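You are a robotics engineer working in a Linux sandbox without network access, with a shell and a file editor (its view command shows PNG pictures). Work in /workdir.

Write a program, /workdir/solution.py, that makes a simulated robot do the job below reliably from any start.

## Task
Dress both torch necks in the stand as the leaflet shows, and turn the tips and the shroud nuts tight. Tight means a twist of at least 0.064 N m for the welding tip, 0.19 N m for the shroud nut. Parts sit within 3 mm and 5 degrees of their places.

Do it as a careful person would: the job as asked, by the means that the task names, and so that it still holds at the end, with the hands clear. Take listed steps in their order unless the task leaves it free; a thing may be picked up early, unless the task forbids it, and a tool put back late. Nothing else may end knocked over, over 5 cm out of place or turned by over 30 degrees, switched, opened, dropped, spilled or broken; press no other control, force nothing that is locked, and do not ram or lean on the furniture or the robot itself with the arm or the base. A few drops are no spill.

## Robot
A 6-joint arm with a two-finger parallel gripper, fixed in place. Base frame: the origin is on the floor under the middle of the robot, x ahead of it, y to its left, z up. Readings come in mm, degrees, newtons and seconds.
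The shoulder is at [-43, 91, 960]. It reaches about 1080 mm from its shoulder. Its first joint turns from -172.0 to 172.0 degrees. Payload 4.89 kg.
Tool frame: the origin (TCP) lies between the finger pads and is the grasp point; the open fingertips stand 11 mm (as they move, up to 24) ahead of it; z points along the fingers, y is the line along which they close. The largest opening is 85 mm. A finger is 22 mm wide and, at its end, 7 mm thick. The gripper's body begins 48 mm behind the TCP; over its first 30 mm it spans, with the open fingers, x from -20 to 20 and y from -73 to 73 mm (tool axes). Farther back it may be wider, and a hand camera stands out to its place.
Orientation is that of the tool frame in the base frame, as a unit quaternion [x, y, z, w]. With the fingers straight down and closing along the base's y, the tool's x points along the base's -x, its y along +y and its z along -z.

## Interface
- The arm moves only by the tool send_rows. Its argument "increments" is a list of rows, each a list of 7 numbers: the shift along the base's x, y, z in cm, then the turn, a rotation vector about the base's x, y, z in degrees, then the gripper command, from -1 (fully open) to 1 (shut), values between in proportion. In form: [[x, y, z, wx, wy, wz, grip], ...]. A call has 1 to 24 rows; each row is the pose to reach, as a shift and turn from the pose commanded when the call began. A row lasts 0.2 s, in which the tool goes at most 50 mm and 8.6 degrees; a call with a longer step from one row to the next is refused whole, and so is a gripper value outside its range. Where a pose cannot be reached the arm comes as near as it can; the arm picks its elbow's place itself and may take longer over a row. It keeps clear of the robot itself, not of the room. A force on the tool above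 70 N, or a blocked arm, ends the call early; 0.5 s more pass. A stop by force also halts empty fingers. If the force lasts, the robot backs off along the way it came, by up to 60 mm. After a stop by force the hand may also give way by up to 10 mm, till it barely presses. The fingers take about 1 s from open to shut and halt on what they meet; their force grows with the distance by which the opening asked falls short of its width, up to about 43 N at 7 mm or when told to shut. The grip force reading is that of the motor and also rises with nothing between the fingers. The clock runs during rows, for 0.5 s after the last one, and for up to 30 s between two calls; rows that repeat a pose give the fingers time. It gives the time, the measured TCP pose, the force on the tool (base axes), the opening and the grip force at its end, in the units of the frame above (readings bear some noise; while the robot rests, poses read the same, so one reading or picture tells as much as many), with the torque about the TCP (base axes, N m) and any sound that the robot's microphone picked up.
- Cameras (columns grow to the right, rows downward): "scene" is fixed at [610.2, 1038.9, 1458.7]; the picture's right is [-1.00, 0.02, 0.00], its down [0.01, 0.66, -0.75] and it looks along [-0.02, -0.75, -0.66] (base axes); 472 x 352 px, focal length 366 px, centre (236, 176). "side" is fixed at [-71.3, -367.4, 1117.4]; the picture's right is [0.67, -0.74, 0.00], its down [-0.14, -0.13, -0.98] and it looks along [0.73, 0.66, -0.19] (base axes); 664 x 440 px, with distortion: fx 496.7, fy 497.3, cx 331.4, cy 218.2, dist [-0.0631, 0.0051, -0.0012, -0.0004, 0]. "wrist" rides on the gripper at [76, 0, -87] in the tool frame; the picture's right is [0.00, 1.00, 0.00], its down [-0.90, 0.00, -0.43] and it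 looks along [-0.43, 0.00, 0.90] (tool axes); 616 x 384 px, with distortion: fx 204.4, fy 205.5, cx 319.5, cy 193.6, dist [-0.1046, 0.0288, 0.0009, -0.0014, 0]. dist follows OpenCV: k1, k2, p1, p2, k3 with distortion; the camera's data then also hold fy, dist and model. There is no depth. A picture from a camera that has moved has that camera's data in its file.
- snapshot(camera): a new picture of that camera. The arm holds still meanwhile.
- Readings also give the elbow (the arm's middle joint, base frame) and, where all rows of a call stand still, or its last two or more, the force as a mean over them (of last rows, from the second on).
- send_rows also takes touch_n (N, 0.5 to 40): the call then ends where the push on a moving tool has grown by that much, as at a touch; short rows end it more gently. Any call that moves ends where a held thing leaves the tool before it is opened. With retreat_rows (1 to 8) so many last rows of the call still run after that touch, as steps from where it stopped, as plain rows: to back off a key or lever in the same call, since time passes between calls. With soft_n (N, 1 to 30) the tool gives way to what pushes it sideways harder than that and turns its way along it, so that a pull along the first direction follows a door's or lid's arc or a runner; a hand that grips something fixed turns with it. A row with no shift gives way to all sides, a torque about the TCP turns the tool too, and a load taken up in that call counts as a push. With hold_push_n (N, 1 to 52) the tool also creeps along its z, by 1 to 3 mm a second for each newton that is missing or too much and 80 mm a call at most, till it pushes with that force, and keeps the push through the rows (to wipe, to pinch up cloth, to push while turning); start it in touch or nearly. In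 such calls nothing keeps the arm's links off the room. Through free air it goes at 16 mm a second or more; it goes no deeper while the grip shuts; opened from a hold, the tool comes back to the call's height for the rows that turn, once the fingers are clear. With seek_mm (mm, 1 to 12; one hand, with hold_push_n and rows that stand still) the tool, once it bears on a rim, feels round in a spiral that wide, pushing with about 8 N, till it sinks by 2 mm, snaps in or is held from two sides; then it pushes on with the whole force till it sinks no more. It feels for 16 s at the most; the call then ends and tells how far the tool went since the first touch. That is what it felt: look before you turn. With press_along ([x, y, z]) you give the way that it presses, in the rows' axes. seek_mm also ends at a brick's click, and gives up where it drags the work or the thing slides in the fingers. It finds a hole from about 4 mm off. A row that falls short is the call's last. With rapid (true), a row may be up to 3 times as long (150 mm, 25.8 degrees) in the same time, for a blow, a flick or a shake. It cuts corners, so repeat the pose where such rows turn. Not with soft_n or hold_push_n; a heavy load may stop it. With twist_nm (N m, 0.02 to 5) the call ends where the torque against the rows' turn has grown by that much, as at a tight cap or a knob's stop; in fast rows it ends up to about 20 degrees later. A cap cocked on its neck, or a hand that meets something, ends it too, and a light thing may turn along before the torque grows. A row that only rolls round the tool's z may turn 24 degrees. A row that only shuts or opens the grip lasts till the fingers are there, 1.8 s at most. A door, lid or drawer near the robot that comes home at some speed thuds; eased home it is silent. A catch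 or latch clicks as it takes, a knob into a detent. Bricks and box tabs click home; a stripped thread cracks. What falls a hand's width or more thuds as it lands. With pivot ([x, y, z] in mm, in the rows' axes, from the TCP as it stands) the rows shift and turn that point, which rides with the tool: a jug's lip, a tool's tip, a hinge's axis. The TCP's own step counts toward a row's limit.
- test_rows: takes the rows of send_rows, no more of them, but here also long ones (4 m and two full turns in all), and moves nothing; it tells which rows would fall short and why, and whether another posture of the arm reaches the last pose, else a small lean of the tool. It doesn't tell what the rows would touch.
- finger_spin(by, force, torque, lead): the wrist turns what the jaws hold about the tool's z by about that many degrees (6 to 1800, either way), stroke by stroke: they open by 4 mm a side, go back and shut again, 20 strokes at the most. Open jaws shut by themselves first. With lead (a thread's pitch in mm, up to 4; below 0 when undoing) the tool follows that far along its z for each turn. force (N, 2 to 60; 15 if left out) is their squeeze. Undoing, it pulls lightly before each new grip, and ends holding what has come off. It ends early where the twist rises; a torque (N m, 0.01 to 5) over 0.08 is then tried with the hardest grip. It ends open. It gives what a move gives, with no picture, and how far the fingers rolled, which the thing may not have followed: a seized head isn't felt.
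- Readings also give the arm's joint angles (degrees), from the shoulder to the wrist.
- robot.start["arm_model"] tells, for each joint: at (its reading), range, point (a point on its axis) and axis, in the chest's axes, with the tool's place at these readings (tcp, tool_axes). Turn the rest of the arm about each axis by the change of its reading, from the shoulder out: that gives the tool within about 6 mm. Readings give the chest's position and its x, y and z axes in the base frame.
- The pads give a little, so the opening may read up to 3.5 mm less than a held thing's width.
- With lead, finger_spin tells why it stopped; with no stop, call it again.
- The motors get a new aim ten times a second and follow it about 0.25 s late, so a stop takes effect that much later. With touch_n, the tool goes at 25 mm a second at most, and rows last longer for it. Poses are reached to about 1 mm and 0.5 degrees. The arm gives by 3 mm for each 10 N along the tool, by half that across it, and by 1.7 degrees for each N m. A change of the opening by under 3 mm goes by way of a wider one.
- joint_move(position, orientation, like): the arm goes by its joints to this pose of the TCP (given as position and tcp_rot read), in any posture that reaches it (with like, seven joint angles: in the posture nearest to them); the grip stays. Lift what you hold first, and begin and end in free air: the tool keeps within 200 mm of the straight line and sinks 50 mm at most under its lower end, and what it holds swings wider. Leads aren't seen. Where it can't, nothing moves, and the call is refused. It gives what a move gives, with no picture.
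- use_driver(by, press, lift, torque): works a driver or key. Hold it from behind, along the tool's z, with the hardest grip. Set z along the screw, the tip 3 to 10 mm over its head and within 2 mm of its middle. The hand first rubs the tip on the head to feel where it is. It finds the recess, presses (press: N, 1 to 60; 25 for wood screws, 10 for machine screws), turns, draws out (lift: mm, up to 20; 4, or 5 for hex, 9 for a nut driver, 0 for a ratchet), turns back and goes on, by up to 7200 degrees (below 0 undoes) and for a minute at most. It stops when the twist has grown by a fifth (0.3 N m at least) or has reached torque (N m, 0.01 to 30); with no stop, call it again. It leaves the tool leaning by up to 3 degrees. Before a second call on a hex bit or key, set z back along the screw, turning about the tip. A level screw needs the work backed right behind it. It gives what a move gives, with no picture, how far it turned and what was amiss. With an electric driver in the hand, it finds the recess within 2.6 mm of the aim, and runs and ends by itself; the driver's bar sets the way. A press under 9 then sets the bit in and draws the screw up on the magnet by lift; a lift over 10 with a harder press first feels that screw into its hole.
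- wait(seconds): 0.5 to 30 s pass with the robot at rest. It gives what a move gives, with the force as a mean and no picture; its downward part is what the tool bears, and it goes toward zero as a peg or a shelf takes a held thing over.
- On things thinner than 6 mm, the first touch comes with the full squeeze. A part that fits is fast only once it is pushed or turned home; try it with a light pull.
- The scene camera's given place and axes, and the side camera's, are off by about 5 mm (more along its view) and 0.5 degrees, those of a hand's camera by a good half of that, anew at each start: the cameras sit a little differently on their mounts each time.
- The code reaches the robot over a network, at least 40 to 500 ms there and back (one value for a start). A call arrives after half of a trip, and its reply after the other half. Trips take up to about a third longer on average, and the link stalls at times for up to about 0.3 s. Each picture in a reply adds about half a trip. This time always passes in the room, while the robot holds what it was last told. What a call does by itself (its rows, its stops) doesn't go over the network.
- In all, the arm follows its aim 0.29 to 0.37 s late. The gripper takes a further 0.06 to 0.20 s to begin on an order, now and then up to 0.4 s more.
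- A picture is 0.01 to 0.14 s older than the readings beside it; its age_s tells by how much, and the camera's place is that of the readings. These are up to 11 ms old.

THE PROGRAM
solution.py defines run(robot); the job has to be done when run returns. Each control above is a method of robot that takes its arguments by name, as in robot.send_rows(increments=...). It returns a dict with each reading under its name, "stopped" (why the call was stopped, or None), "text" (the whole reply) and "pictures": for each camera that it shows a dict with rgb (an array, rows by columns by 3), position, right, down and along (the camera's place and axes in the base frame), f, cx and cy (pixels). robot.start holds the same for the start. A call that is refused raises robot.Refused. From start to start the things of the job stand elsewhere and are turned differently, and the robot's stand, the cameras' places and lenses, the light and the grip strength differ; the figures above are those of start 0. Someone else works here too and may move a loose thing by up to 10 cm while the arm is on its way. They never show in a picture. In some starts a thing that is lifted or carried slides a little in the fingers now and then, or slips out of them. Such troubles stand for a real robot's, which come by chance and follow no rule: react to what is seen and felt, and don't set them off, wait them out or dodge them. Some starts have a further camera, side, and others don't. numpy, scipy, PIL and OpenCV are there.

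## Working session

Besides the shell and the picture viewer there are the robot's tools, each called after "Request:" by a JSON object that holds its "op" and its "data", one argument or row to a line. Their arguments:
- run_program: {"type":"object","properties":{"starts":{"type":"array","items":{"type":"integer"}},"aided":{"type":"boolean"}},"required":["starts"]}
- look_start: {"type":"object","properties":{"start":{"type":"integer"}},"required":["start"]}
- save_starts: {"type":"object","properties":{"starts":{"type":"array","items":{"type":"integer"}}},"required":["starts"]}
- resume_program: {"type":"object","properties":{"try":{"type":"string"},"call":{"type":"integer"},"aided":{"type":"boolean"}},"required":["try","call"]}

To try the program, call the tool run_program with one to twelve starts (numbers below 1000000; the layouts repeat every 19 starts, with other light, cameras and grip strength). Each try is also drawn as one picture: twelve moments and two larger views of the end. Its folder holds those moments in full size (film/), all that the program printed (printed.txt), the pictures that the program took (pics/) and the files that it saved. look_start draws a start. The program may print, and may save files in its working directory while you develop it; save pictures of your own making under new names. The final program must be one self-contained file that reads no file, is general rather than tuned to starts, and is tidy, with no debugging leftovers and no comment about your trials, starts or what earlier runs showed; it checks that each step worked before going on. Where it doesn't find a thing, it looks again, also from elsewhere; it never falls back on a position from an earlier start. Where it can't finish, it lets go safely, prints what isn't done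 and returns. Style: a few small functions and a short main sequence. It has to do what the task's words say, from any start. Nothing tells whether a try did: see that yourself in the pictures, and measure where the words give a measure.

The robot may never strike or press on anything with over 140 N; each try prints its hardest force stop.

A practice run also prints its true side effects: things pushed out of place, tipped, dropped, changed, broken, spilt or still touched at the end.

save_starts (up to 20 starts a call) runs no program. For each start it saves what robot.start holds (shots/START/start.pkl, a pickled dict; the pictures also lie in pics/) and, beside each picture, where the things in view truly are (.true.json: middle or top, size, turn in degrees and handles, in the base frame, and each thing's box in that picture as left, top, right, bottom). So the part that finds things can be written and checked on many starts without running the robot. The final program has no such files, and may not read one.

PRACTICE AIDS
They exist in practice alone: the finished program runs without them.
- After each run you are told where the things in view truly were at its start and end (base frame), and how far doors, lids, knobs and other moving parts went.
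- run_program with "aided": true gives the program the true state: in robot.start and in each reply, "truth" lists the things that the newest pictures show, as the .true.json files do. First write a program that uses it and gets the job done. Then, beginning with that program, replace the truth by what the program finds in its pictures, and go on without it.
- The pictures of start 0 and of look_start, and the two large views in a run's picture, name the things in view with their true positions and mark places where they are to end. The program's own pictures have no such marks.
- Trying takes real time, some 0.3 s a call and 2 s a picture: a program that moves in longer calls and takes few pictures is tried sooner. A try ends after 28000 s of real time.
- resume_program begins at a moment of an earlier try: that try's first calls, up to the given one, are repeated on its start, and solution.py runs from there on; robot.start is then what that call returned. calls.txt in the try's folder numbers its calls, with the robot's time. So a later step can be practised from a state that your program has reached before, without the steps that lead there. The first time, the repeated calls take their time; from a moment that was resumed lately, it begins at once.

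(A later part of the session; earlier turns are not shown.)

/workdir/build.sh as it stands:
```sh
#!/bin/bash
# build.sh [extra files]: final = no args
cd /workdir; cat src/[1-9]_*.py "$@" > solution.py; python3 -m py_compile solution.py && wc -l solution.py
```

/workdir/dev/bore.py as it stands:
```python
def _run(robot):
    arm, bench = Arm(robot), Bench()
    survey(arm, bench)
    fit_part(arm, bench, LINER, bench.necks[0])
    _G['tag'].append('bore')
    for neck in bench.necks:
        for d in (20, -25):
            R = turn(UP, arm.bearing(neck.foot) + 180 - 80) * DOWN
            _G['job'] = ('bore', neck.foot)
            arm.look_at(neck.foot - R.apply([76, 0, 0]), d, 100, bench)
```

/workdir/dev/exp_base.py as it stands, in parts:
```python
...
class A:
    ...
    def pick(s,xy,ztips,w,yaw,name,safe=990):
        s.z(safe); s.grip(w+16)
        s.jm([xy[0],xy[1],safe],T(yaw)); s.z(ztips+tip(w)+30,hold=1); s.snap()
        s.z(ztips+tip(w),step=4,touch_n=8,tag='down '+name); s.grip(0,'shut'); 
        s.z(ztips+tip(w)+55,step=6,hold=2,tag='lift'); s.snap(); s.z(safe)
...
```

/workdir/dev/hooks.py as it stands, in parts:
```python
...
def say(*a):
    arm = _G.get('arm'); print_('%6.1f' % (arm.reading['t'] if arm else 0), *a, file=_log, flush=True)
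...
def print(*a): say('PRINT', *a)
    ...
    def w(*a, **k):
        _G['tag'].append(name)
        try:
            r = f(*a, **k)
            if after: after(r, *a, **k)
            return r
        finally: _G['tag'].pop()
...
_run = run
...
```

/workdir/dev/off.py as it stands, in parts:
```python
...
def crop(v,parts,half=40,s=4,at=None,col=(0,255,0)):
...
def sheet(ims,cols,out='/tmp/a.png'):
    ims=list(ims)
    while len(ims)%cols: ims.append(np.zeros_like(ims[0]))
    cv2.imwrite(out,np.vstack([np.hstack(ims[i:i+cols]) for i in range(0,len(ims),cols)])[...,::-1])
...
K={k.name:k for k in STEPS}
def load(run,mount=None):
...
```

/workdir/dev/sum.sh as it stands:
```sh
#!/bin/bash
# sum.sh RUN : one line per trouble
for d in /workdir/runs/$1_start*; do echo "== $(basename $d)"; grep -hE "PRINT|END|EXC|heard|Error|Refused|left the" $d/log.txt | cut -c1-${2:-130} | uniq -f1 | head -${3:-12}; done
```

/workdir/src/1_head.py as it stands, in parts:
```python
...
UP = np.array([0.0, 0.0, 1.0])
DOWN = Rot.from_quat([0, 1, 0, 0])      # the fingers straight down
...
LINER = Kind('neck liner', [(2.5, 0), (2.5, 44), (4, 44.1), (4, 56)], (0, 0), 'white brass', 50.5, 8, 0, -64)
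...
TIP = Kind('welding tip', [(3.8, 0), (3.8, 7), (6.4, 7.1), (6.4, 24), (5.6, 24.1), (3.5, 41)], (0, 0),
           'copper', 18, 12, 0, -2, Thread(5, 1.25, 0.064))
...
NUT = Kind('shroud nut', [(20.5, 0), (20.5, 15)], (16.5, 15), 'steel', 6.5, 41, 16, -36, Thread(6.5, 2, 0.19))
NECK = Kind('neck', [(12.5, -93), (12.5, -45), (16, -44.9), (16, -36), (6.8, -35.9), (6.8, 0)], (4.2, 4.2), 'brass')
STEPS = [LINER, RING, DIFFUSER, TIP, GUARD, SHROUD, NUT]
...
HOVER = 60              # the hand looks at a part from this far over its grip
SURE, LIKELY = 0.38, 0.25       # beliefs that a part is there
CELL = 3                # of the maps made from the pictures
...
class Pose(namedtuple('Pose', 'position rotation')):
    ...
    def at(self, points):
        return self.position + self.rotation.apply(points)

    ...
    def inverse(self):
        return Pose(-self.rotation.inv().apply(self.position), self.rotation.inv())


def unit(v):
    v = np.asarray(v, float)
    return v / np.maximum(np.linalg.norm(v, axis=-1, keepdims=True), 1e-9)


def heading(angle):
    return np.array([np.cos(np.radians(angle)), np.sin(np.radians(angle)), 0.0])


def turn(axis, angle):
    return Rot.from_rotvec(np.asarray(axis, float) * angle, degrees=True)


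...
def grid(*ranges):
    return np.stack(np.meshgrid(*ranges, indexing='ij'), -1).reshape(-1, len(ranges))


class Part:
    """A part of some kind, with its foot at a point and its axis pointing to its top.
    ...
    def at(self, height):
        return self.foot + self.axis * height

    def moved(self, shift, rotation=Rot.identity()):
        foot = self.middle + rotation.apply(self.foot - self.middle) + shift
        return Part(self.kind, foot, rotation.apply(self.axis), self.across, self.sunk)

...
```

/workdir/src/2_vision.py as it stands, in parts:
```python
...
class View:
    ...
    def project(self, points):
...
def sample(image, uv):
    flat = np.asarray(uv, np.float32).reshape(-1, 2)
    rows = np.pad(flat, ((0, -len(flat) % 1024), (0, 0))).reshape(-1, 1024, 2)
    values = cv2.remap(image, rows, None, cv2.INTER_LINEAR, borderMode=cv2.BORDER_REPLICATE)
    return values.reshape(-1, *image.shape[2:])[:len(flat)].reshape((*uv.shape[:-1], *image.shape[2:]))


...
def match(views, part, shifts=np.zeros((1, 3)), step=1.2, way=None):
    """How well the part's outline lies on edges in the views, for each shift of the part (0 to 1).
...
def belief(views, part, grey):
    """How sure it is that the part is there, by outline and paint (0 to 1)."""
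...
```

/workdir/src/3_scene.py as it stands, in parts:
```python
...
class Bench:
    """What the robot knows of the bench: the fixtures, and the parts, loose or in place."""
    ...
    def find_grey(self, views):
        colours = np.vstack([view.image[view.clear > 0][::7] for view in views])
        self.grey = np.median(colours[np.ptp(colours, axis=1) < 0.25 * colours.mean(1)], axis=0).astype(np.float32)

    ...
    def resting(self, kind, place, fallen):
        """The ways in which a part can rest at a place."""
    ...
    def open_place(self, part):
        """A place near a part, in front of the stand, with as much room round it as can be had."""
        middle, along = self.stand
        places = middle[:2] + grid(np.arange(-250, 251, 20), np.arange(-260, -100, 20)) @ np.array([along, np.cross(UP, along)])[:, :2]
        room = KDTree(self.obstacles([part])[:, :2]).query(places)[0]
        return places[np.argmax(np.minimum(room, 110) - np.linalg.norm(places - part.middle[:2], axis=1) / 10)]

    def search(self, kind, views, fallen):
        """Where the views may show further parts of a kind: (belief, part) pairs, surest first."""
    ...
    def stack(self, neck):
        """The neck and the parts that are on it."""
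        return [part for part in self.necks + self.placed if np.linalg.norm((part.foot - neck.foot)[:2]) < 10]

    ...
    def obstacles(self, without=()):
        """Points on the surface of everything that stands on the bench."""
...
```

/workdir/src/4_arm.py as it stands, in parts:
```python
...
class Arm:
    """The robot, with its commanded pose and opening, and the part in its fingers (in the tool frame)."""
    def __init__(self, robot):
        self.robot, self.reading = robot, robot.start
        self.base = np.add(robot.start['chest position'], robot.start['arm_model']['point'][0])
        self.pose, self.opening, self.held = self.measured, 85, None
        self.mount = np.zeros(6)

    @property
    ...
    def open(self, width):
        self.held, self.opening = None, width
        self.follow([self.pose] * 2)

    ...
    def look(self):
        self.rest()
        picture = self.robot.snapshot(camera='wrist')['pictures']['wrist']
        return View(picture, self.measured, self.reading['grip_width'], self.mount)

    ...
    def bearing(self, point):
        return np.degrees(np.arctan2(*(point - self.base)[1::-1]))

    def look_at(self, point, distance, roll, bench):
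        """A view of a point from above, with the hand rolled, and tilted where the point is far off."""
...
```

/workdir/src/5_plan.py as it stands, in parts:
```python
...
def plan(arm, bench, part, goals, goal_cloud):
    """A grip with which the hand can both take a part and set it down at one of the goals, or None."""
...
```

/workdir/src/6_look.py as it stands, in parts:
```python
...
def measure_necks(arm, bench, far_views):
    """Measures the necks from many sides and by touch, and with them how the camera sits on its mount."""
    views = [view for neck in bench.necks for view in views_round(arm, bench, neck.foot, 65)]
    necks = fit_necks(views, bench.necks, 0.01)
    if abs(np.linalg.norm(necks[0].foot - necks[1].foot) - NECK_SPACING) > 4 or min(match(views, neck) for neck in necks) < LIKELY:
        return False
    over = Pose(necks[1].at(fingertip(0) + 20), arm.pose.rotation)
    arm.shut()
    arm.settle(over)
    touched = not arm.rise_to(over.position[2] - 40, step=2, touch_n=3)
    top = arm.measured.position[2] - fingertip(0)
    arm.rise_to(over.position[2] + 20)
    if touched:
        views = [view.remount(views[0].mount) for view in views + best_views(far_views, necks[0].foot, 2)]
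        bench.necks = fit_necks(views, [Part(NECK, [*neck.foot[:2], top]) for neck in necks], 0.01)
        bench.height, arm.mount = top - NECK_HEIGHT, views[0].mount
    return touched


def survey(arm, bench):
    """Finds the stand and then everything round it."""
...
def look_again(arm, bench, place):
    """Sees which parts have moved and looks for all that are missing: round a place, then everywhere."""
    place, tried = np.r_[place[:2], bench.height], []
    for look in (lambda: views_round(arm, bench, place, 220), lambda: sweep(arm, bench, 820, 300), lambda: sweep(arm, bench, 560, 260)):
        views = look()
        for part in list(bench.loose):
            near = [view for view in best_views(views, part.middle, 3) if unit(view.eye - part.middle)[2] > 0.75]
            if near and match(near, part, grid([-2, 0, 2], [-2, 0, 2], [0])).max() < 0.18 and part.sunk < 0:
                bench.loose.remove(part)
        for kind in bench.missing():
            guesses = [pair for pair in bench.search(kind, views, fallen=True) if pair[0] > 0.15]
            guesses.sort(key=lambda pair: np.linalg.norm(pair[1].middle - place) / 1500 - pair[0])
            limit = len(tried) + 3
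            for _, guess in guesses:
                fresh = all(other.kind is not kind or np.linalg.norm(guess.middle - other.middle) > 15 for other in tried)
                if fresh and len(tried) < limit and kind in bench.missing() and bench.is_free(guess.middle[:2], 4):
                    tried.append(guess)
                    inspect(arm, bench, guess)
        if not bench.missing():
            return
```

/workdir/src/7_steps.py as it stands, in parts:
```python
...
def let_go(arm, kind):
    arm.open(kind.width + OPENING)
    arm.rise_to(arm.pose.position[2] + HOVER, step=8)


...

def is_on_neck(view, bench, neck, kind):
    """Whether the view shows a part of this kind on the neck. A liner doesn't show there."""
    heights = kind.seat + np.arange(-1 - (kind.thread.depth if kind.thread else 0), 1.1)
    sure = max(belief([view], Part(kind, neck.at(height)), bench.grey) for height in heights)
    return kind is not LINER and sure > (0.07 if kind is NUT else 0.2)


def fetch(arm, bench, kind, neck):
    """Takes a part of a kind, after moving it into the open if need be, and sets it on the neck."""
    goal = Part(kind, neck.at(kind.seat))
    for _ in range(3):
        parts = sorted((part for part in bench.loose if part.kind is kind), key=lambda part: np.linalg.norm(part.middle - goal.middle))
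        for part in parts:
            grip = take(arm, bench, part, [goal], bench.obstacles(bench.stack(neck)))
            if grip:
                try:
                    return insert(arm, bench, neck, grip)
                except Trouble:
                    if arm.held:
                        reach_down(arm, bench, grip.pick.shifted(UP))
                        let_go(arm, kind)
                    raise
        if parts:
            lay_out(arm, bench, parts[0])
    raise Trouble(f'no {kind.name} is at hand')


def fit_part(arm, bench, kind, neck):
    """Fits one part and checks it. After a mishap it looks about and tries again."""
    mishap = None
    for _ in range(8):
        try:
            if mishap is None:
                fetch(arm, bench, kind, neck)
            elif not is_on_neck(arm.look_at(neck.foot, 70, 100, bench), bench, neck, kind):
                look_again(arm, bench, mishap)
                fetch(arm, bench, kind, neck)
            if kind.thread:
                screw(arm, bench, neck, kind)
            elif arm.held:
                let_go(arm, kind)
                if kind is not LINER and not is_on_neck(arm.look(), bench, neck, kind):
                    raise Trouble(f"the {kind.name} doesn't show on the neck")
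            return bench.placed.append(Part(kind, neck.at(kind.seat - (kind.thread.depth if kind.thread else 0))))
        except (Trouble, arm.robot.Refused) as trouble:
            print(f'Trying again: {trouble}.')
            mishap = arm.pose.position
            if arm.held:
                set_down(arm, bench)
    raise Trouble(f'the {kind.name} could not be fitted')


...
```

View /tmp/a.png

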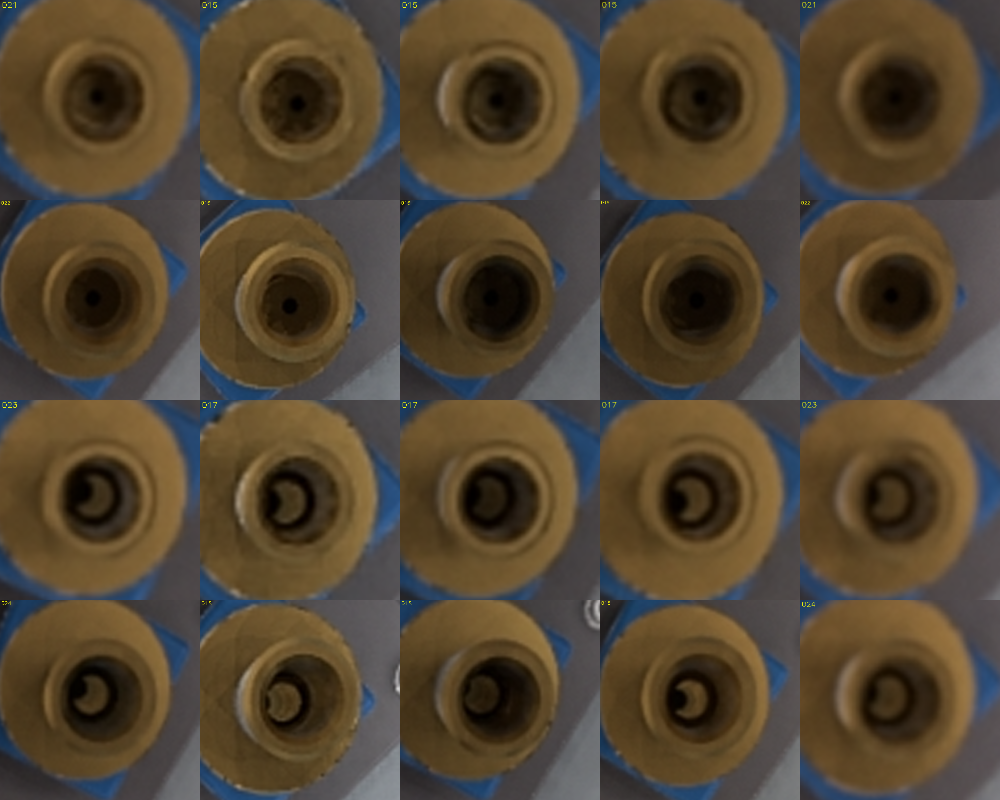

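```bash
cd /workdir; python3 - <<'E'
p='src/4_arm.py'; s=open(p).read()
s=s.replace('''        self.mount = np.zeros(6)
''','''        self.camera = self.pose.inverse().at(robot.start['pictures']['wrist']['position'])
        self.mount = np.zeros(6)
''')
open(p,'w').write(s)
p='src/7_steps.py'; s=open(p).read()
a=s.index('def is_on_neck'); b=s.index('def fetch')
s=s[:a]+'''def liner_shows(arm, bench, neck):
    """Looks down the neck's bore, a little from the side, for the dark hole in a liner's head."""
    aside = (turn(UP, arm.bearing(neck.foot) + 135) * DOWN).apply(arm.camera * [1, 1, 0] - [17, 0, 0])
    view = arm.look_at(neck.foot - aside, -25, 135, bench)
    places = neck.at(LINER.seat + LINER.outer[-1][1]) + grid(*[np.arange(-1, 1.1, 0.25)] * 2, [0])
    light = lambda points: sample(view.image, view.project(points)).sum(-1)
    around = np.min([light(places + 1.6 * heading(angle)) for angle in range(0, 360, 30)], axis=0)
    return (light(places) / around).min() < 0.8


def is_on_neck(arm, bench, neck, kind, from_here=False):
    """Looks whether a part of this kind is on the neck."""
    if kind is LINER:
        return liner_shows(arm, bench, neck)
    view = arm.look() if from_here else arm.look_at(neck.foot, 70, 100, bench)
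    heights = kind.seat + np.arange(-1 - (kind.thread.depth if kind.thread else 0), 1.1)
    return max(belief([view], Part(kind, neck.at(height)), bench.grey) for height in heights) > (0.07 if kind is NUT else 0.2)


'''+s[b:]
s=s.replace("elif not is_on_neck(arm.look_at(neck.foot, 70, 100, bench), bench, neck, kind):","elif not is_on_neck(arm, bench, neck, kind):")
s=s.replace("if kind is not LINER and not is_on_neck(arm.look(), bench, neck, kind):","if not is_on_neck(arm, bench, neck, kind, from_here=True):")
open(p,'w').write(s)
p='src/2_vision.py'; s=open(p).read()
open('dev/bore.py','w').write('''def _run(robot):
    arm, bench = Arm(robot), Bench()
    survey(arm, bench)
    def both(n):
        for i, neck in enumerate(bench.necks):
            _G['tag'].append('bore'); _G['job'] = ('bore', neck.foot, i < n); say('shows', i < n, liner_shows(arm, bench, neck)); _G['tag'].pop()
    both(0)
    for neck in bench.necks:
        fetch(arm, bench, LINER, neck); let_go(arm, LINER)
    both(2)
''')
E
./build.sh dev/hooks.py dev/bore.py
```

```text
1227 solution.py
```

Request:
{"op": "run_program", "data": {
  "starts": [41,48,55,57,58,59],
  "aided": true
}}

```text
start 41: the program ran to its end; ended at 260 s after 115 calls; force stops 0; side effects: none; picture: runs/022_start41/film.png
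truly, at the start (base frame, mm): neck liner middle [941.0, 36.0, 772.0], turned -94.0 degrees; insulator ring middle [761.0, 346.0, 747.0], turned -62.0 degrees; gas diffuser middle [634.0, 481.0, 750.0], turned 159.0 degrees; spatter guard middle [678.0, 297.0, 747.0], turned -119.0 degrees; gas shroud middle [720.0, -4.0, 776.0], turned 5.0 degrees; neck liner middle [938.0, -9.0, 772.0], turned -94.0 degrees; insulator ring middle [958.0, 488.0, 747.0], turned 99.0 degrees; gas diffuser middle [688.0, 193.0, 750.0], turned -48.0 degrees; spatter guard middle [904.0, 282.0, 747.0], turned 45.0 degrees; gas shroud middle [569.0, 2.0, 776.0], turned 8.0 degrees; welding tip middle [935.0, -54.0, 802.0], turned -4.0 degrees; shroud nut middle [814.0, -184.0, 748.0], turned -178.0 degrees; welding tip middle [932.0, -99.0, 802.0], turned -4.0 degrees; shroud nut middle [887.0, -255.0, 748.0], turned -17.0 degrees
truly, at the end (base frame, mm): neck liner middle [820.0, 260.0, 840.0], turned -70.0 degrees; insulator ring middle [761.0, 346.0, 747.0], turned -62.0 degrees; gas diffuser middle [634.0, 481.0, 750.0], turned 159.0 degrees; spatter guard middle [678.0, 297.0, 747.0], turned -119.0 degrees; gas shroud middle [720.0, -4.0, 776.0], turned 5.0 degrees; neck liner middle [820.0, 140.0, 840.0], turned -55.0 degrees; insulator ring middle [958.0, 488.0, 747.0], turned 99.0 degrees; gas diffuser middle [688.0, 193.0, 750.0], turned -48.0 degrees; spatter guard middle [904.0, 282.0, 747.0], turned 45.0 degrees; gas shroud middle [569.0, 2.0, 776.0], turned 8.0 degrees; welding tip middle [935.0, -54.0, 802.0], turned -4.0 degrees; shroud nut middle [814.0, -184.0, 748.0], turned -178.0 degrees; welding tip middle [932.0, -99.0, 802.0], turned -4.0 degrees; shroud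 nut middle [887.0, -255.0, 748.0], turned -17.0 degrees; tip holder middle [937.0, -32.0, 764.0], turned -94.0 degrees; leaflet middle [1079.0, 201.0, 873.0], turned -91.0 degrees

start 48: the program ran to its end; ended at 367 s after 132 calls; force stops 0; side effects: none; picture: runs/022_start48/film.png
truly, at the start (base frame, mm): neck liner middle [875.0, 215.0, 772.0], turned -81.0 degrees; insulator ring middle [774.0, 558.0, 747.0], turned 155.0 degrees; gas diffuser middle [665.0, 486.0, 750.0], turned 46.0 degrees; spatter guard middle [688.0, 655.0, 747.0], turned -8.0 degrees; gas shroud middle [824.0, -78.0, 776.0], turned 54.0 degrees; neck liner middle [882.0, 171.0, 772.0], turned -81.0 degrees; insulator ring middle [592.0, 533.0, 747.0], turned 51.0 degrees; gas diffuser middle [830.0, 549.0, 750.0], turned 142.0 degrees; spatter guard middle [648.0, 609.0, 747.0], turned 110.0 degrees; gas shroud middle [814.0, 1.0, 776.0], turned 160.0 degrees; welding tip middle [889.0, 126.0, 802.0], turned 9.0 degrees; shroud nut middle [706.0, 126.0, 748.0], turned -123.0 degrees; welding tip middle [897.0, 82.0, 802.0], turned 9.0 degrees; shroud nut middle [607.0, 77.0, 748.0], turned 12.0 degrees
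truly, at the end (base frame, mm): neck liner middle [770.0, 460.0, 840.0], turned -54.0 degrees; insulator ring middle [774.0, 558.0, 747.0], turned 155.0 degrees; gas diffuser middle [665.0, 486.0, 750.0], turned 46.0 degrees; spatter guard middle [688.0, 655.0, 747.0], turned -8.0 degrees; gas shroud middle [824.0, -78.0, 776.0], turned 54.0 degrees; neck liner middle [770.0, 340.0, 840.0], turned -55.0 degrees; insulator ring middle [592.0, 533.0, 747.0], turned 51.0 degrees; gas diffuser middle [830.0, 549.0, 750.0], turned 142.0 degrees; spatter guard middle [648.0, 609.0, 747.0], turned 110.0 degrees; gas shroud middle [814.0, 1.0, 776.0], turned 160.0 degrees; welding tip middle [889.0, 126.0, 802.0], turned 9.0 degrees; shroud nut middle [706.0, 126.0, 748.0], turned -123.0 degrees; welding tip middle [897.0, 82.0, 802.0], turned 9.0 degrees; shroud nut middle [607.0, 77.0, 748.0], turned 12.0 degrees; tip holder middle [886.0, 149.0, 764.0], turned -81.0 degrees; leaflet middle [1036.0, 523.0, 873.0], turned -82.0 degrees

start 55: the program ran to its end; ended at 257 s after 115 calls; force stops 0; side effects: none; picture: runs/022_start55/film.png
truly, at the start (base frame, mm): neck liner middle [672.0, -493.0, 772.0], turned -157.0 degrees; insulator ring middle [810.0, -203.0, 747.0], turned -70.0 degrees; gas diffuser middle [721.0, -269.0, 750.0], turned 164.0 degrees; spatter guard middle [1052.0, -163.0, 747.0], turned 158.0 degrees; gas shroud middle [546.0, -381.0, 776.0], turned -28.0 degrees; neck liner middle [631.0, -510.0, 772.0], turned -157.0 degrees; insulator ring middle [837.0, -461.0, 747.0], turned 55.0 degrees; gas diffuser middle [924.0, -231.0, 750.0], turned 1.0 degrees; spatter guard middle [943.0, -368.0, 747.0], turned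 -137.0 degrees; gas shroud middle [633.0, -281.0, 776.0], turned 114.0 degrees; welding tip middle [589.0, -528.0, 802.0], turned -67.0 degrees; shroud nut middle [459.0, -596.0, 748.0], turned -47.0 degrees; welding tip middle [548.0, -545.0, 802.0], turned -67.0 degrees; shroud nut middle [615.0, -650.0, 748.0], turned 140.0 degrees
truly, at the end (base frame, mm): neck liner middle [834.0, -325.0, 840.0], turned -164.0 degrees; insulator ring middle [810.0, -203.0, 747.0], turned -70.0 degrees; gas diffuser middle [721.0, -269.0, 750.0], turned 164.0 degrees; spatter guard middle [1052.0, -163.0, 747.0], turned 158.0 degrees; gas shroud middle [546.0, -381.0, 776.0], turned -28.0 degrees; neck liner middle [750.0, -410.0, 840.0], turned -134.0 degrees; insulator ring middle [837.0, -461.0, 747.0], turned 55.0 degrees; gas diffuser middle [924.0, -231.0, 750.0], turned 1.0 degrees; spatter guard middle [943.0, -368.0, 747.0], turned -137.0 degrees; gas shroud middle [633.0, -281.0, 776.0], turned 114.0 degrees; welding tip middle [589.0, -528.0, 802.0], turned -67.0 degrees; shroud nut middle [459.0, -596.0, 748.0], turned -47.0 degrees; welding tip middle [548.0, -545.0, 802.0], turned -67.0 degrees; shroud nut middle [615.0, -650.0, 748.0], turned 140.0 degrees; tip holder middle [610.0, -519.0, 764.0], turned -157.0 degrees; leaflet middle [976.0, -548.0, 873.0], turned -136.0 degrees

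start 57: the program ran to its end; ended at 264 s after 116 calls; force stops 0; side effects: none; picture: runs/022_start57/film.png
truly, at the start (base frame, mm): neck liner middle [783.0, 133.0, 772.0], turned -100.0 degrees; insulator ring middle [703.0, 456.0, 747.0], turned -88.0 degrees; gas diffuser middle [823.0, 457.0, 750.0], turned 125.0 degrees; spatter guard middle [623.0, 614.0, 747.0], turned 158.0 degrees; gas shroud middle [658.0, 51.0, 776.0], turned 113.0 degrees; neck liner middle [776.0, 89.0, 772.0], turned -100.0 degrees; insulator ring middle [579.0, 495.0, 747.0], turned -117.0 degrees; gas diffuser middle [909.0, 380.0, 750.0], turned -148.0 degrees; spatter guard middle [854.0, 538.0, 747.0], turned -115.0 degrees; gas shroud middle [637.0, 158.0, 776.0], turned 102.0 degrees; welding tip middle [768.0, 44.0, 802.0], turned -10.0 degrees; shroud nut middle [710.0, 238.0, 748.0], turned -173.0 degrees; welding tip middle [760.0, 0.0, 802.0], turned -10.0 degrees; shroud nut middle [867.0, -111.0, 748.0], turned -176.0 degrees
truly, at the end (base frame, mm): neck liner middle [820.0, 360.0, 840.0], turned -100.0 degrees; insulator ring middle [703.0, 456.0, 747.0], turned -88.0 degrees; gas diffuser middle [823.0, 457.0, 750.0], turned 125.0 degrees; spatter guard middle [623.0, 614.0, 747.0], turned 158.0 degrees; gas shroud middle [658.0, 51.0, 776.0], turned 113.0 degrees; neck liner middle [820.0, 240.0, 840.0], turned -96.0 degrees; insulator ring middle [579.0, 495.0, 747.0], turned -117.0 degrees; gas diffuser middle [909.0, 380.0, 750.0], turned -148.0 degrees; spatter guard middle [854.0, 538.0, 747.0], turned -115.0 degrees; gas shroud middle [637.0, 158.0, 776.0], turned 102.0 degrees; welding tip middle [768.0, 44.0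, 802.0], turned -10.0 degrees; shroud nut middle [710.0, 238.0, 748.0], turned -173.0 degrees; welding tip middle [760.0, 0.0, 802.0], turned -10.0 degrees; shroud nut middle [867.0, -111.0, 748.0], turned -176.0 degrees; tip holder middle [772.0, 66.0, 764.0], turned -100.0 degrees; leaflet middle [1088.0, 273.0, 873.0], turned -95.0 degrees

start 58: the program ran to its end; ended at 328 s after 118 calls; force stops 0; side effects: none; picture: runs/022_start58/film.png
truly, at the start (base frame, mm): insulator ring middle [628.0, 290.0, 747.0], turned 137.0 degrees; gas diffuser middle [833.0, 330.0, 750.0], turned -179.0 degrees; spatter guard middle [544.0, 357.0, 747.0], turned -47.0 degrees; gas shroud middle [781.0, 280.0, 776.0], turned 46.0 degrees; insulator ring middle [634.0, 376.0, 747.0], turned -80.0 degrees; gas diffuser middle [818.0, 383.0, 750.0], turned -59.0 degrees; spatter guard middle [475.0, 436.0, 747.0], turned -62.0 degrees; gas shroud middle [804.0, 148.0, 776.0], turned 66.0 degrees; welding tip middle [823.0, -41.0, 802.0], turned 16.0 degrees; shroud nut middle [629.0, -112.0, 748.0], turned -56.0 degrees; welding tip middle [836.0, -84.0, 802.0], turned 16.0 degrees; shroud nut middle [780.0, -168.0, 748.0], turned -51.0 degrees; tip holder middle [817.0, -19.0, 764.0], turned -74.0 degrees
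truly, at the end (base frame, mm): insulator ring middle [628.0, 290.0, 747.0], turned 137.0 degrees; gas diffuser middle [833.0, 330.0, 750.0], turned -179.0 degrees; spatter guard middle [544.0, 357.0, 747.0], turned -47.0 degrees; gas shroud middle [781.0, 280.0, 776.0], turned 46.0 degrees; neck liner middle [720.0, 190.0, 840.0], turned -74.0 degrees; insulator ring middle [634.0, 376.0, 747.0], turned -80.0 degrees; gas diffuser middle [818.0, 383.0, 750.0], turned -59.0 degrees; spatter guard middle [475.0, 436.0, 747.0], turned -62.0 degrees; gas shroud middle [804.0, 148.0, 776.0], turned 66.0 degrees; welding tip middle [823.0, -41.0, 802.0], turned 16.0 degrees; shroud nut middle [629.0, -112.0, 748.0], turned -56.0 degrees; welding tip middle [836.0, -84.0, 802.0], turned 16.0 degrees; shroud nut middle [780.0, -168.0, 748.0], turned -51.0 degrees; tip holder middle [817.0, -20.0, 764.0], turned -74.0 degrees; leaflet middle [996.0, 223.0, 873.0], turned -95.0 degrees

start 59: the program ran to its end; ended at 300 s after 117 calls; force stops 0; side effects: none; picture: runs/022_start59/film.png
truly, at the start (base frame, mm): insulator ring middle [502.0, 624.0, 747.0], turned 33.0 degrees; gas diffuser middle [823.0, 322.0, 750.0], turned 72.0 degrees; spatter guard middle [545.0, 354.0, 747.0], turned -63.0 degrees; gas shroud middle [630.0, 154.0, 776.0], turned 93.0 degrees; insulator ring middle [636.0, 569.0, 747.0], turned 140.0 degrees; gas diffuser middle [493.0, 379.0, 750.0], turned 27.0 degrees; spatter guard middle [792.0, 617.0, 747.0], turned 2.0 degrees; gas shroud middle [785.0, 43.0, 776.0], turned -113.0 degrees; welding tip middle [715.0, 94.0, 802.0], turned 2.0 degrees; shroud nut middle [771.0, 265.0, 748.0], turned -88.0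 degrees; welding tip middle [717.0, 49.0, 802.0], turned 2.0 degrees; shroud nut middle [527.0, 228.0, 748.0], turned -137.0 degrees
truly, at the end (base frame, mm): insulator ring middle [502.0, 624.0, 747.0], turned 33.0 degrees; gas diffuser middle [823.0, 322.0, 750.0], turned 72.0 degrees; spatter guard middle [545.0, 354.0, 747.0], turned -63.0 degrees; gas shroud middle [630.0, 154.0, 776.0], turned 93.0 degrees; neck liner middle [670.0, 290.0, 840.0], turned -60.0 degrees; insulator ring middle [636.0, 569.0, 747.0], turned 140.0 degrees; gas diffuser middle [493.0, 379.0, 750.0], turned 27.0 degrees; spatter guard middle [792.0, 617.0, 747.0], turned 2.0 degrees; gas shroud middle [785.0, 43.0, 776.0], turned -113.0 degrees; welding tip middle [715.0, 94.0, 802.0], turned 2.0 degrees; shroud nut middle [771.0, 265.0, 748.0], turned -88.0 degrees; welding tip middle [717.0, 49.0, 802.0], turned 2.0 degrees; shroud nut middle [527.0, 228.0, 748.0], turned -137.0 degrees; tip holder middle [714.0, 116.0, 764.0], turned -88.0 degrees; leaflet middle [967.0, 288.0, 873.0], turned -90.0 degrees
```

```bash
cd /workdir; cat > dev/t24.py <<'E'
exec(open('/workdir/dev/off.py').read())
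ims=[]
for s in (41,48,55,57,58,59):
    V=[v for v in load(f'022_start{s}') if 'bore' in v.tag]
    for v in V:
        n=v.d['job'][1]
        places = n+UP*-8 + grid(*[np.arange(-1, 1.1, 0.25)] * 2, [0])
        light = lambda points: sample(v.image, v.project(points)).sum(-1)
        around = np.min([light(places + 1.6 * heading(angle)) for angle in range(0, 360, 30)], axis=0)
        r=light(places) / around
        print(s,v.d['job'][2],'off %.0f h %.0f'%(np.linalg.norm((v.eye-n)[:2]),(v.eye-n)[2]), '%.2f'%r.min(), (places[r.argmin()]-n)[:2], end=' | ')
        h=int(10*204/(v.eye-n)[2]/0.9)
        ims.append(cv2.resize(crop(v,[],half=h,s=8,at=n),(160,160)))
    print()
sheet([ims[i*4+j] for j in range(4) for i in range(6)],6)
E
OMP_NUM_THREADS=1 python3 dev/t24.py; dev/sum.sh 022
```

```text
41 False off 19 h 66 0.84 [-0.5  -0.75] | 41 False off 18 h 66 0.70 [-0.25  1.  ] | 41 True off 19 h 66 0.10 [0. 0.] | 41 True off 19 h 66 0.41 [-0.25  0.5 ] | 
48 False off 19 h 64 0.82 [-0.75  0.5 ] | 48 False off 19 h 64 0.90 [-0.75  0.  ] | 48 True off 18 h 63 0.10 [-0.75  0.  ] | 48 True off 19 h 63 0.18 [0.   0.25] | 
55 False off 17 h 61 0.85 [-0.25  0.5 ] | 55 False off 16 h 61 0.78 [-0.5  1. ] | 55 True off 15 h 61 0.04 [-0.25 -0.25] | 55 True off 17 h 61 0.11 [-0.5  -0.25] | 
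57 False off 17 h 61 0.94 [-1.  1.] | 57 False off 16 h 62 1.09 [-1.  1.] | 57 True off 18 h 62 0.10 [-0.25  0.  ] | 57 True off 18 h 61 0.16 [-0.5  -0.25] | 
58 False off 18 h 65 1.11 [-0.75 -0.5 ] | 58 False off 19 h 66 0.72 [-0.25  0.75] | 58 True off 20 h 65 0.09 [-0.5  0. ] | 58 True off 19 h 65 0.21 [0.25 0.25] | 
59 False off 18 h 62 0.73 [-1.   0.5] | 59 False off 18 h 62 0.97 [0. 1.] | 59 True off 17 h 62 0.10 [-0.5  -0.25] | 59 True off 17 h 62 0.06 [0.25 0.25] | 
== 022_start41
 260.2 END real 397
== 022_start48
 366.1 END real 498
== 022_start55
 257.2 END real 363
== 022_start57
 264.3 END real 383
== 022_start58
 326.9 END real 414
== 022_start59
 299.0 END real 416
```

View /tmp/a.png

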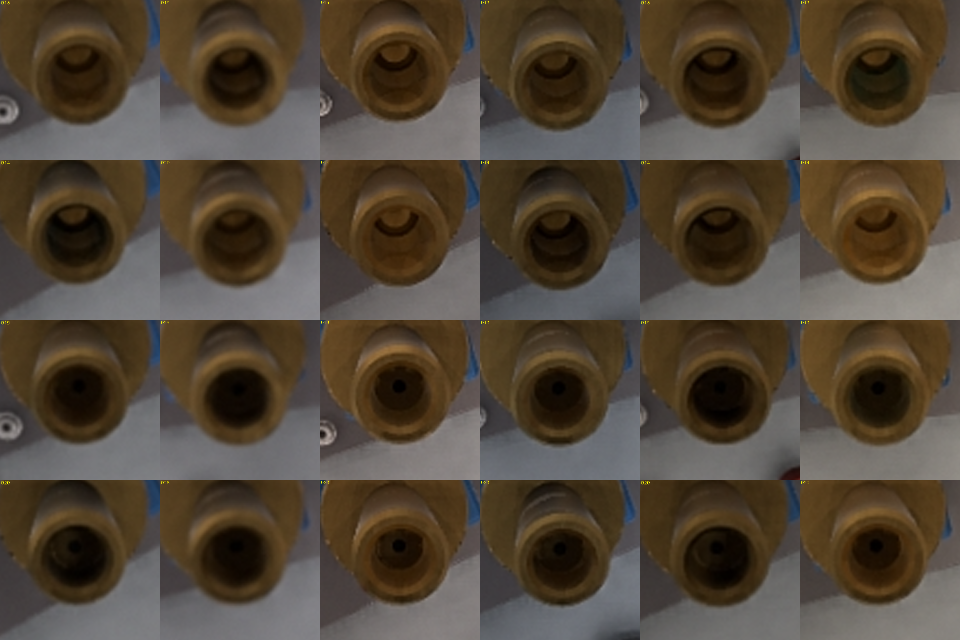

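```bash
cd /workdir; cat > dev/t25.py <<'E'
exec(open('/workdir/dev/off.py').read())
R={}
for s in (41,48,55,57,58,59):
    for v in [v for v in load(f'022_start{s}') if 'bore' in v.tag]:
        n=v.d['job'][1]
        light = lambda points: sample(v.image, v.project(points)).sum(-1)
        rim=np.median([light(n+5.5*heading(a)) for a in range(0,360,30)])
        for reach in (0.5,1):
          places = n+UP*-8 + grid(*[np.arange(-reach, reach+.1, 0.25)] * 2, [0])
          for rad in (1.3,1.6):
            ring=np.array([light(places + rad * heading(angle)) for angle in range(0, 360, 30)])
            R.setdefault((reach,rad,'min'),[]).append((v.d['job'][2],(light(places)/ring.min(0)).min()))
            R.setdefault((reach,rad,'q25'),[]).append((v.d['job'][2],(light(places)/np.percentile(ring,25,axis=0)).min()))
          R.setdefault((reach,'rim'),[]).append((v.d['job'][2],light(places).min()/rim))
          R.setdefault((reach,'meanrim'),[]).append((v.d['job'][2],light(places).mean()/rim))
for k,a in R.items():
    a=np.array(a); print(k,np.sort(a[a[:,0]>0,1])[-3:],np.sort(a[a[:,0]==0,1])[:3])
E
OMP_NUM_THREADS=1 python3 dev/t25.py
```

```text
(0.5, 1.3, 'min') [0.23 0.24 0.4 ] [0.92 0.99 1.01]
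(0.5, 1.3, 'q25') [0.17 0.21 0.32] [0.51 0.61 0.63]
(0.5, 1.6, 'min') [0.18 0.21 0.41] [0.85 0.94 0.98]
(0.5, 1.6, 'q25') [0.14 0.17 0.32] [0.43 0.51 0.54]
(0.5, 'rim') [0.03 0.03 0.05] [0.09 0.13 0.15]
(0.5, 'meanrim') [0.06 0.09 0.13] [0.25 0.27 0.32]
(1, 1.3, 'min') [0.23 0.24 0.4 ] [0.77 0.81 0.85]
(1, 1.3, 'q25') [0.17 0.21 0.32] [0.4  0.41 0.45]
(1, 1.6, 'min') [0.18 0.21 0.41] [0.7  0.72 0.73]
(1, 1.6, 'q25') [0.14 0.17 0.32] [0.33 0.36 0.38]
(1, 'rim') [0.03 0.03 0.05] [0.08 0.1  0.11]
(1, 'meanrim') [0.14 0.17 0.18] [0.28 0.32 0.36]
```

```bash
cd /workdir; python3 - <<'E'
p='src/7_steps.py'; s=open(p).read()
s=s.replace("np.arange(-1, 1.1, 0.25)] * 2, [0])\n    light","np.arange(-0.75, 0.8, 0.25)] * 2, [0])\n    light").replace("1.6 * heading(angle)","1.3 * heading(angle)").replace(".min() < 0.8",".min() < 0.65")
open(p,'w').write(s)
E
cat > dev/t26.py <<'E'
exec(open('/workdir/dev/off.py').read())
import re
for d in sorted(glob.glob('/workdir/runs/020_*')+glob.glob('/workdir/runs/018_*')+glob.glob('/workdir/runs/016_*')):
    L=[l for l in open(d+'/log.txt') if 'belief' in l]
    V=load(os.path.basename(d)); b=Bench(); b.find_grey(V[:7])
    for l in L:
        m=re.match(r'\s*([\d.]+)\s+belief ([\d.]+) (\D+) \[(.*?)\] ax \[(.*?)\] ?(.*)',l); t=float(m[1])
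        vs=[v for v in V if v.d['t']<=t+.06][-3:]
        if not all('inspect' in v.tag for v in vs): continue
        k=K[m[3]]; mid=np.array(m[4].split(),float); ax=unit(np.array(m[5].split(),float)); p=Part(k,mid-ax*k.outer[-1][1]/2,ax)
        e=re.search(r'd=\[(.*?)\]',m[6]); ok=e and np.linalg.norm(np.array(e[1].split(),float))<6
        print(d[-7:],'TRUE ' if ok else 'false',k.name[-6:],m[2],np.sort([belief([v],p,b.grey) for v in vs]))
E
OMP_NUM_THREADS=1 python3 dev/t26.py | sort -k2,2 -k4,4 | awk '$2=="TRUE" || $4>0.04'
```

```text
(no output)
```

```bash
cd /workdir; sed -i "s/if not all('inspect' in v.tag for v in vs): continue/if not all('inspect' in v.d['tag'] for v in vs): continue/; s/vs=\[v for v in V if v.d\['t'\]<=t+.06\]\[-3:\]/vs=[v for v in V if v.d['t']<=t+.06][-3:]/" dev/t26.py; OMP_NUM_THREADS=1 python3 dev/t26.py 2>&1 | tail -5; grep -m3 belief runs/020_start40/log.txt; python3 - <<'E'
exec(open('/workdir/dev/off.py').read())
V=load('020_start40'); print([(v.d['t'],v.d['tag']) for v in V[14:24]])
E
```

```text
 243.9   belief 0.25 neck liner [702.6 294.1 754.6] ax [-0.12  0.99 -0.05] TRUE d=[-0.4  0.1 -0.4] tilt 88
 280.8   belief 0.00 neck liner [945.9   5.  746.8] ax [-0.87  0.48 -0.1 ] TRUE d=[ 231.9 -134.   -25.2] tilt 0
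 319.1   belief 0.00 neck liner [664.1 468.8 745.2] ax [ 1.    0.   -0.02] TRUE d=[-38.9 174.8  -9.8] tilt 88
[(170.2, ['look']), (176.7, ['look_again', 'look']), (187.6, ['look_again', 'look']), (198.6, ['look_again', 'look']), (216.2, ['look_again', 'inspect', 'look']), (229.6, ['look_again', 'inspect', 'look']), (243.9, ['look_again', 'inspect', 'look']), (260.8, ['look_again', 'inspect', 'look']), (270.7, ['look_again', 'inspect', 'look']), (280.8, ['look_again', 'inspect', 'look'])]
```

```bash
cd /workdir; time OMP_NUM_THREADS=1 python3 -u dev/t26.py 2>&1 | head -20; echo rc ${PIPESTATUS[0]}; free -m; df -h /workdir | tail -1
```

```text
start63 false ffuser 0.00 [0.   0.   0.07]
start63 false ffuser 0.00 [0. 0. 0.]
start63 false ffuser 0.00 [0. 0. 0.]
start63 false ffuser 0.00 [0.   0.   0.01]
start63 false ffuser 0.00 [0. 0. 0.]
start63 false ffuser 0.05 [0.   0.04 0.18]
start63 false ffuser 0.06 [0.03 0.06 0.11]
start63 false ffuser 0.14 [0.06 0.17 0.21]
start63 false ffuser 0.00 [0. 0. 0.]
start63 TRUE  ffuser 0.68 [0.6  0.71 0.73]
start63 false ffuser 0.07 [0.01 0.08 0.16]
start63 false ffuser 0.03 [0.   0.   0.27]
start63 false ffuser 0.00 [0. 0. 0.]
start63 false ffuser 0.03 [0.   0.02 0.08]
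start63 false ffuser 0.05 [0.   0.05 0.16]
start63 false ffuser 0.05 [0.   0.07 0.1 ]
start63 false ffuser 0.04 [0.   0.06 0.07]
start63 false ffuser 0.00 [0. 0. 0.]
start63 false ffuser 0.05 [0.   0.   0.28]
start63 false ffuser 0.01 [0.   0.   0.04]
rc 1
               total        used        free      shared  buff/cache   available
Mem:            3987         378        3284          13         546        3608
Swap:              0           0           0
/dev/vda        252G  3.6G   78G   5% /
real	0m19.288s
user	0m15.600s
sys	0m3.128s
```

```bash
cd /workdir; sed -i "s/    V=load(os.path.basename(d));/    if 'inspect' not in open(d+'\/moves.txt').read() or d.endswith('016_start63'): continue\n    V=vs=None; V=load(os.path.basename(d));/" dev/t26.py; OMP_NUM_THREADS=1 python3 -u dev/t26.py 2>&1 | sort -k2,2 -k4,4 | awk '$2=="TRUE" || $4>0.07'
```

```text
  File "/workdir/dev/t26.py", line 8, in <module>
TypeError: 'NoneType' object is not subscriptable
    m=re.match(r'\s*([\d.]+)\s+belief ([\d.]+) (\D+) \[(.*?)\] ax \[(.*?)\] ?(.*)',l); t=float(m[1])
Traceback (most recent call last):
```

```bash
cd /workdir; sed -i "s/,l); t=float(m\[1\])/,l)\n        if not m: continue\n        t=float(m[1])/" dev/t26.py; OMP_NUM_THREADS=1 python3 -u dev/t26.py 2>&1 | sort -k2,2 -k4,4 | awk '$2=="TRUE" || $4>0.07'
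```

```text
start40 TRUE   liner 0.25 [0.11 0.2  0.21]
start40 TRUE   liner 0.30 [0.12 0.25 0.36]
start63 TRUE  shroud 0.38 [0.32 0.38 0.44]
start63 TRUE  shroud 0.43 [0.37 0.42 0.49]
start44 TRUE   liner 0.49 [0.47 0.48 0.5 ]
start55 TRUE  ffuser 0.55 [0.54 0.54 0.55]
start63 TRUE   liner 0.56 [0.54 0.55 0.58]
start63 TRUE   liner 0.56 [0.54 0.55 0.59]
start50 TRUE  shroud 0.58 [0.55 0.55 0.63]
start44 TRUE  shroud 0.59 [0.58 0.58 0.59]
start48 TRUE  ffuser 0.66 [0.6  0.68 0.69]
start45 TRUE  ffuser 0.68 [0.62 0.7  0.72]
start52 TRUE  ffuser 0.70 [0.65 0.72 0.72]
start43 TRUE  ud nut 0.64 [0.63 0.64 0.64]
start50 TRUE  ud nut 0.66 [0.63 0.65 0.69]
start54 TRUE  ud nut 0.64 [0.62 0.63 0.67]
start48 TRUE  r ring 0.61 [0.59 0.61 0.62]
start50 TRUE  r ring 0.62 [0.61 0.62 0.62]
start50 TRUE  r ring 0.63 [0.62 0.64 0.64]
start40 false  liner 0.08 [0.   0.   0.13]
start40 false  liner 0.08 [0.   0.11 0.12]
start40 false  liner 0.12 [0.   0.08 0.18]
start40 false ng tip 0.00 [0.   0.   0.01]
start40 false ng tip 0.00 [0.   0.   0.02]
start40 false ng tip 0.00 [0.   0.   0.02]
start40 false ng tip 0.00 [0.   0.   0.03]
start40 false ng tip 0.00 [0.   0.   0.04]
start40 false ng tip 0.00 [0.   0.   0.05]
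start40 false ng tip 0.00 [0. 0. 0.]
start40 false ng tip 0.00 [0. 0. 0.]
start40 false ng tip 0.00 [0. 0. 0.]
start40 false ng tip 0.00 [0. 0. 0.]
start40 false ng tip 0.00 [0. 0. 0.]
start40 false ng tip 0.00 [0. 0. 0.]
start40 false ng tip 0.00 [0. 0. 0.]
start40 false ng tip 0.00 [0. 0. 0.]
start40 false ng tip 0.00 [0. 0. 0.]
start40 false ng tip 0.00 [0. 0. 0.]
start40 false ng tip 0.00 [0. 0. 0.]
start40 false ng tip 0.00 [0. 0. 0.]
start40 false ng tip 0.00 [0. 0. 0.]
start40 false ng tip 0.00 [0. 0. 0.]
start40 false ng tip 0.00 [0. 0. 0.]
start40 false ng tip 0.00 [0. 0. 0.]
start40 false ng tip 0.00 [0. 0. 0.]
start40 false ng tip 0.00 [0. 0. 0.]
start40 false ng tip 0.00 [0. 0. 0.]
start40 false ng tip 0.00 [0. 0. 0.]
start40 false ng tip 0.00 [0. 0. 0.]
start40 false ng tip 0.00 [0. 0. 0.]
start40 false ng tip 0.00 [0. 0. 0.]
start40 false ng tip 0.00 [0. 0. 0.]
start40 false ng tip 0.00 [0. 0. 0.]
start40 false ng tip 0.00 [0. 0. 0.]
start40 false ng tip 0.00 [0. 0. 0.]
start40 false ng tip 0.00 [0. 0. 0.]
start40 false ng tip 0.00 [0. 0. 0.]
```

```bash
cd /workdir; python3 - <<'E'
p='src/6_look.py'; s=open(p).read()
s=s.replace("if pair[0] > 0.15]","if pair[0] > 0.1]").replace("limit = len(tried) + 3","limit = len(tried) + 4")
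s=s.replace("or min(match(views, neck) for neck in necks) < LIKELY:","or min(match(views, neck) for neck in necks) < 0.25:")
open(p,'w').write(s)
p='src/1_head.py'; s=open(p).read()
s=s.replace("SURE, LIKELY = 0.38, 0.25       #","SURE, LIKELY = 0.38, 0.2        #")
open(p,'w').write(s)
E
cat > dev/t27.py <<'E'
exec(open('/workdir/dev/off.py').read())
import time
class R: start=pickle.load(open('/workdir/shots/2/start.pkl','rb'))
arm=Arm(R); b=Bench(); b.height=740.2
b.necks=[Part(NECK,[670.03,410.33,876.23]),Part(NECK,[670.09,290.27,876.23])]
b.holder=(np.array([715.06,116.3,740.23]),unit([0.03,-1,0])); b.leaflet=(np.array([871.06,290.3,740.23]),np.array([0,-1.,0]))
def lying(k,xy,ang): 
    return max([w for w in b.resting(k,np.array(xy,float),True)+[w.moved(0,turn(UP,180)) for w in b.resting(k,np.array(xy,float),True)]],key=lambda w:w.axis@heading(ang))
def goals_for(part):
    place=b.open_place(part); goals=b.resting(part.kind,place,fallen=part.axis[2]<0.7)
    if part.axis[2]<0.7:
        goals += [goal.moved(0, turn(UP, 180)) for goal in goals if part.symmetric]
        goals = [goal for goal in goals if goal.axis[:2] @ unit(arm.base[:2] - place) > 0.5]
    return goals
cases=[('liner by block',lying(LINER,(703,294),97))]
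for k in STEPS:
    r=Part(k,UP).radius
    cases+= [(k.name+' leaflet',lying(k,(871-r*0.5,300),90)),(k.name+' block',lying(k,(695+r,290),90)),(k.name+' between',lying(k,(670,350),0)),(k.name+' between2',lying(k,(670,316+r),0)),(k.name+' plate',lying(k,(623-r,350),90)),(k.name+' holder',lying(k,(737+r,116),90))]
    if k not in (LINER,TIP): cases+=[(k.name+' up between',Part(k,[670,340,752.2])),(k.name+' up leaflet',Part(k,[871-r,340,740.2])),(k.name+' up holder',Part(k,[739+r,116,740.2]))]
for name,p in cases:
    b.loose=[p]; t=time.time(); n=b.necks[0]
    g=plan(arm,b,p,[Part(p.kind,n.at(p.kind.seat))],b.obstacles(b.stack(n))); how='direct'
    if not g: g=plan(arm,b,p,goals_for(p),b.obstacles([p])); how='layout'
    print('%-28s'%name,how if g else 'NONE', g and (g.held.axis.round(2).tolist(),g.held.kind.width,round(np.degrees(np.arccos(-g.pick.rotation.apply(UP)[2])))),'%.0fs'%(time.time()-t),flush=True)
E
OMP_NUM_THREADS=1 timeout 560 python3 dev/t27.py
```

```text
liner by block               layout ([0.0, 1.0, -0.0], 56, 30) 18s
neck liner leaflet           layout ([-0.0, 1.0, -0.0], 56, 2) 7s
neck liner block             layout ([-0.0, 1.0, -0.0], 56, 30) 17s
neck liner between           direct ([-0.82, -0.0, -0.57], 8, 36) 3s
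neck liner between2          NONE None 29s
neck liner plate             layout ([-0.0, 1.0, -0.0], 56, 45) 19s
neck liner holder            NONE None 18s
insulator ring leaflet       layout ([0.0, 1.0, 0.0], 14, 0) 14s
insulator ring block         layout ([0.0, 1.0, -0.0], 14, 30) 34s
insulator ring between       NONE None 31s
insulator ring between2      NONE None 32s
insulator ring plate         layout ([-0.0, 1.0, -0.0], 14, 45) 28s
insulator ring holder        layout ([0.0, 1.0, 0.0], 14, 15) 18s
insulator ring up between    NONE None 137s
insulator ring up leaflet    direct ([0.0, 0.0, -1.0], 22, 0) 1s
insulator ring up holder     NONE None 79s
gas diffuser leaflet         layout ([0.0, 1.0, 0.0], 20, 0) 10s
gas diffuser block           layout ([0.0, 1.0, -0.0], 20, 30) 32s
```

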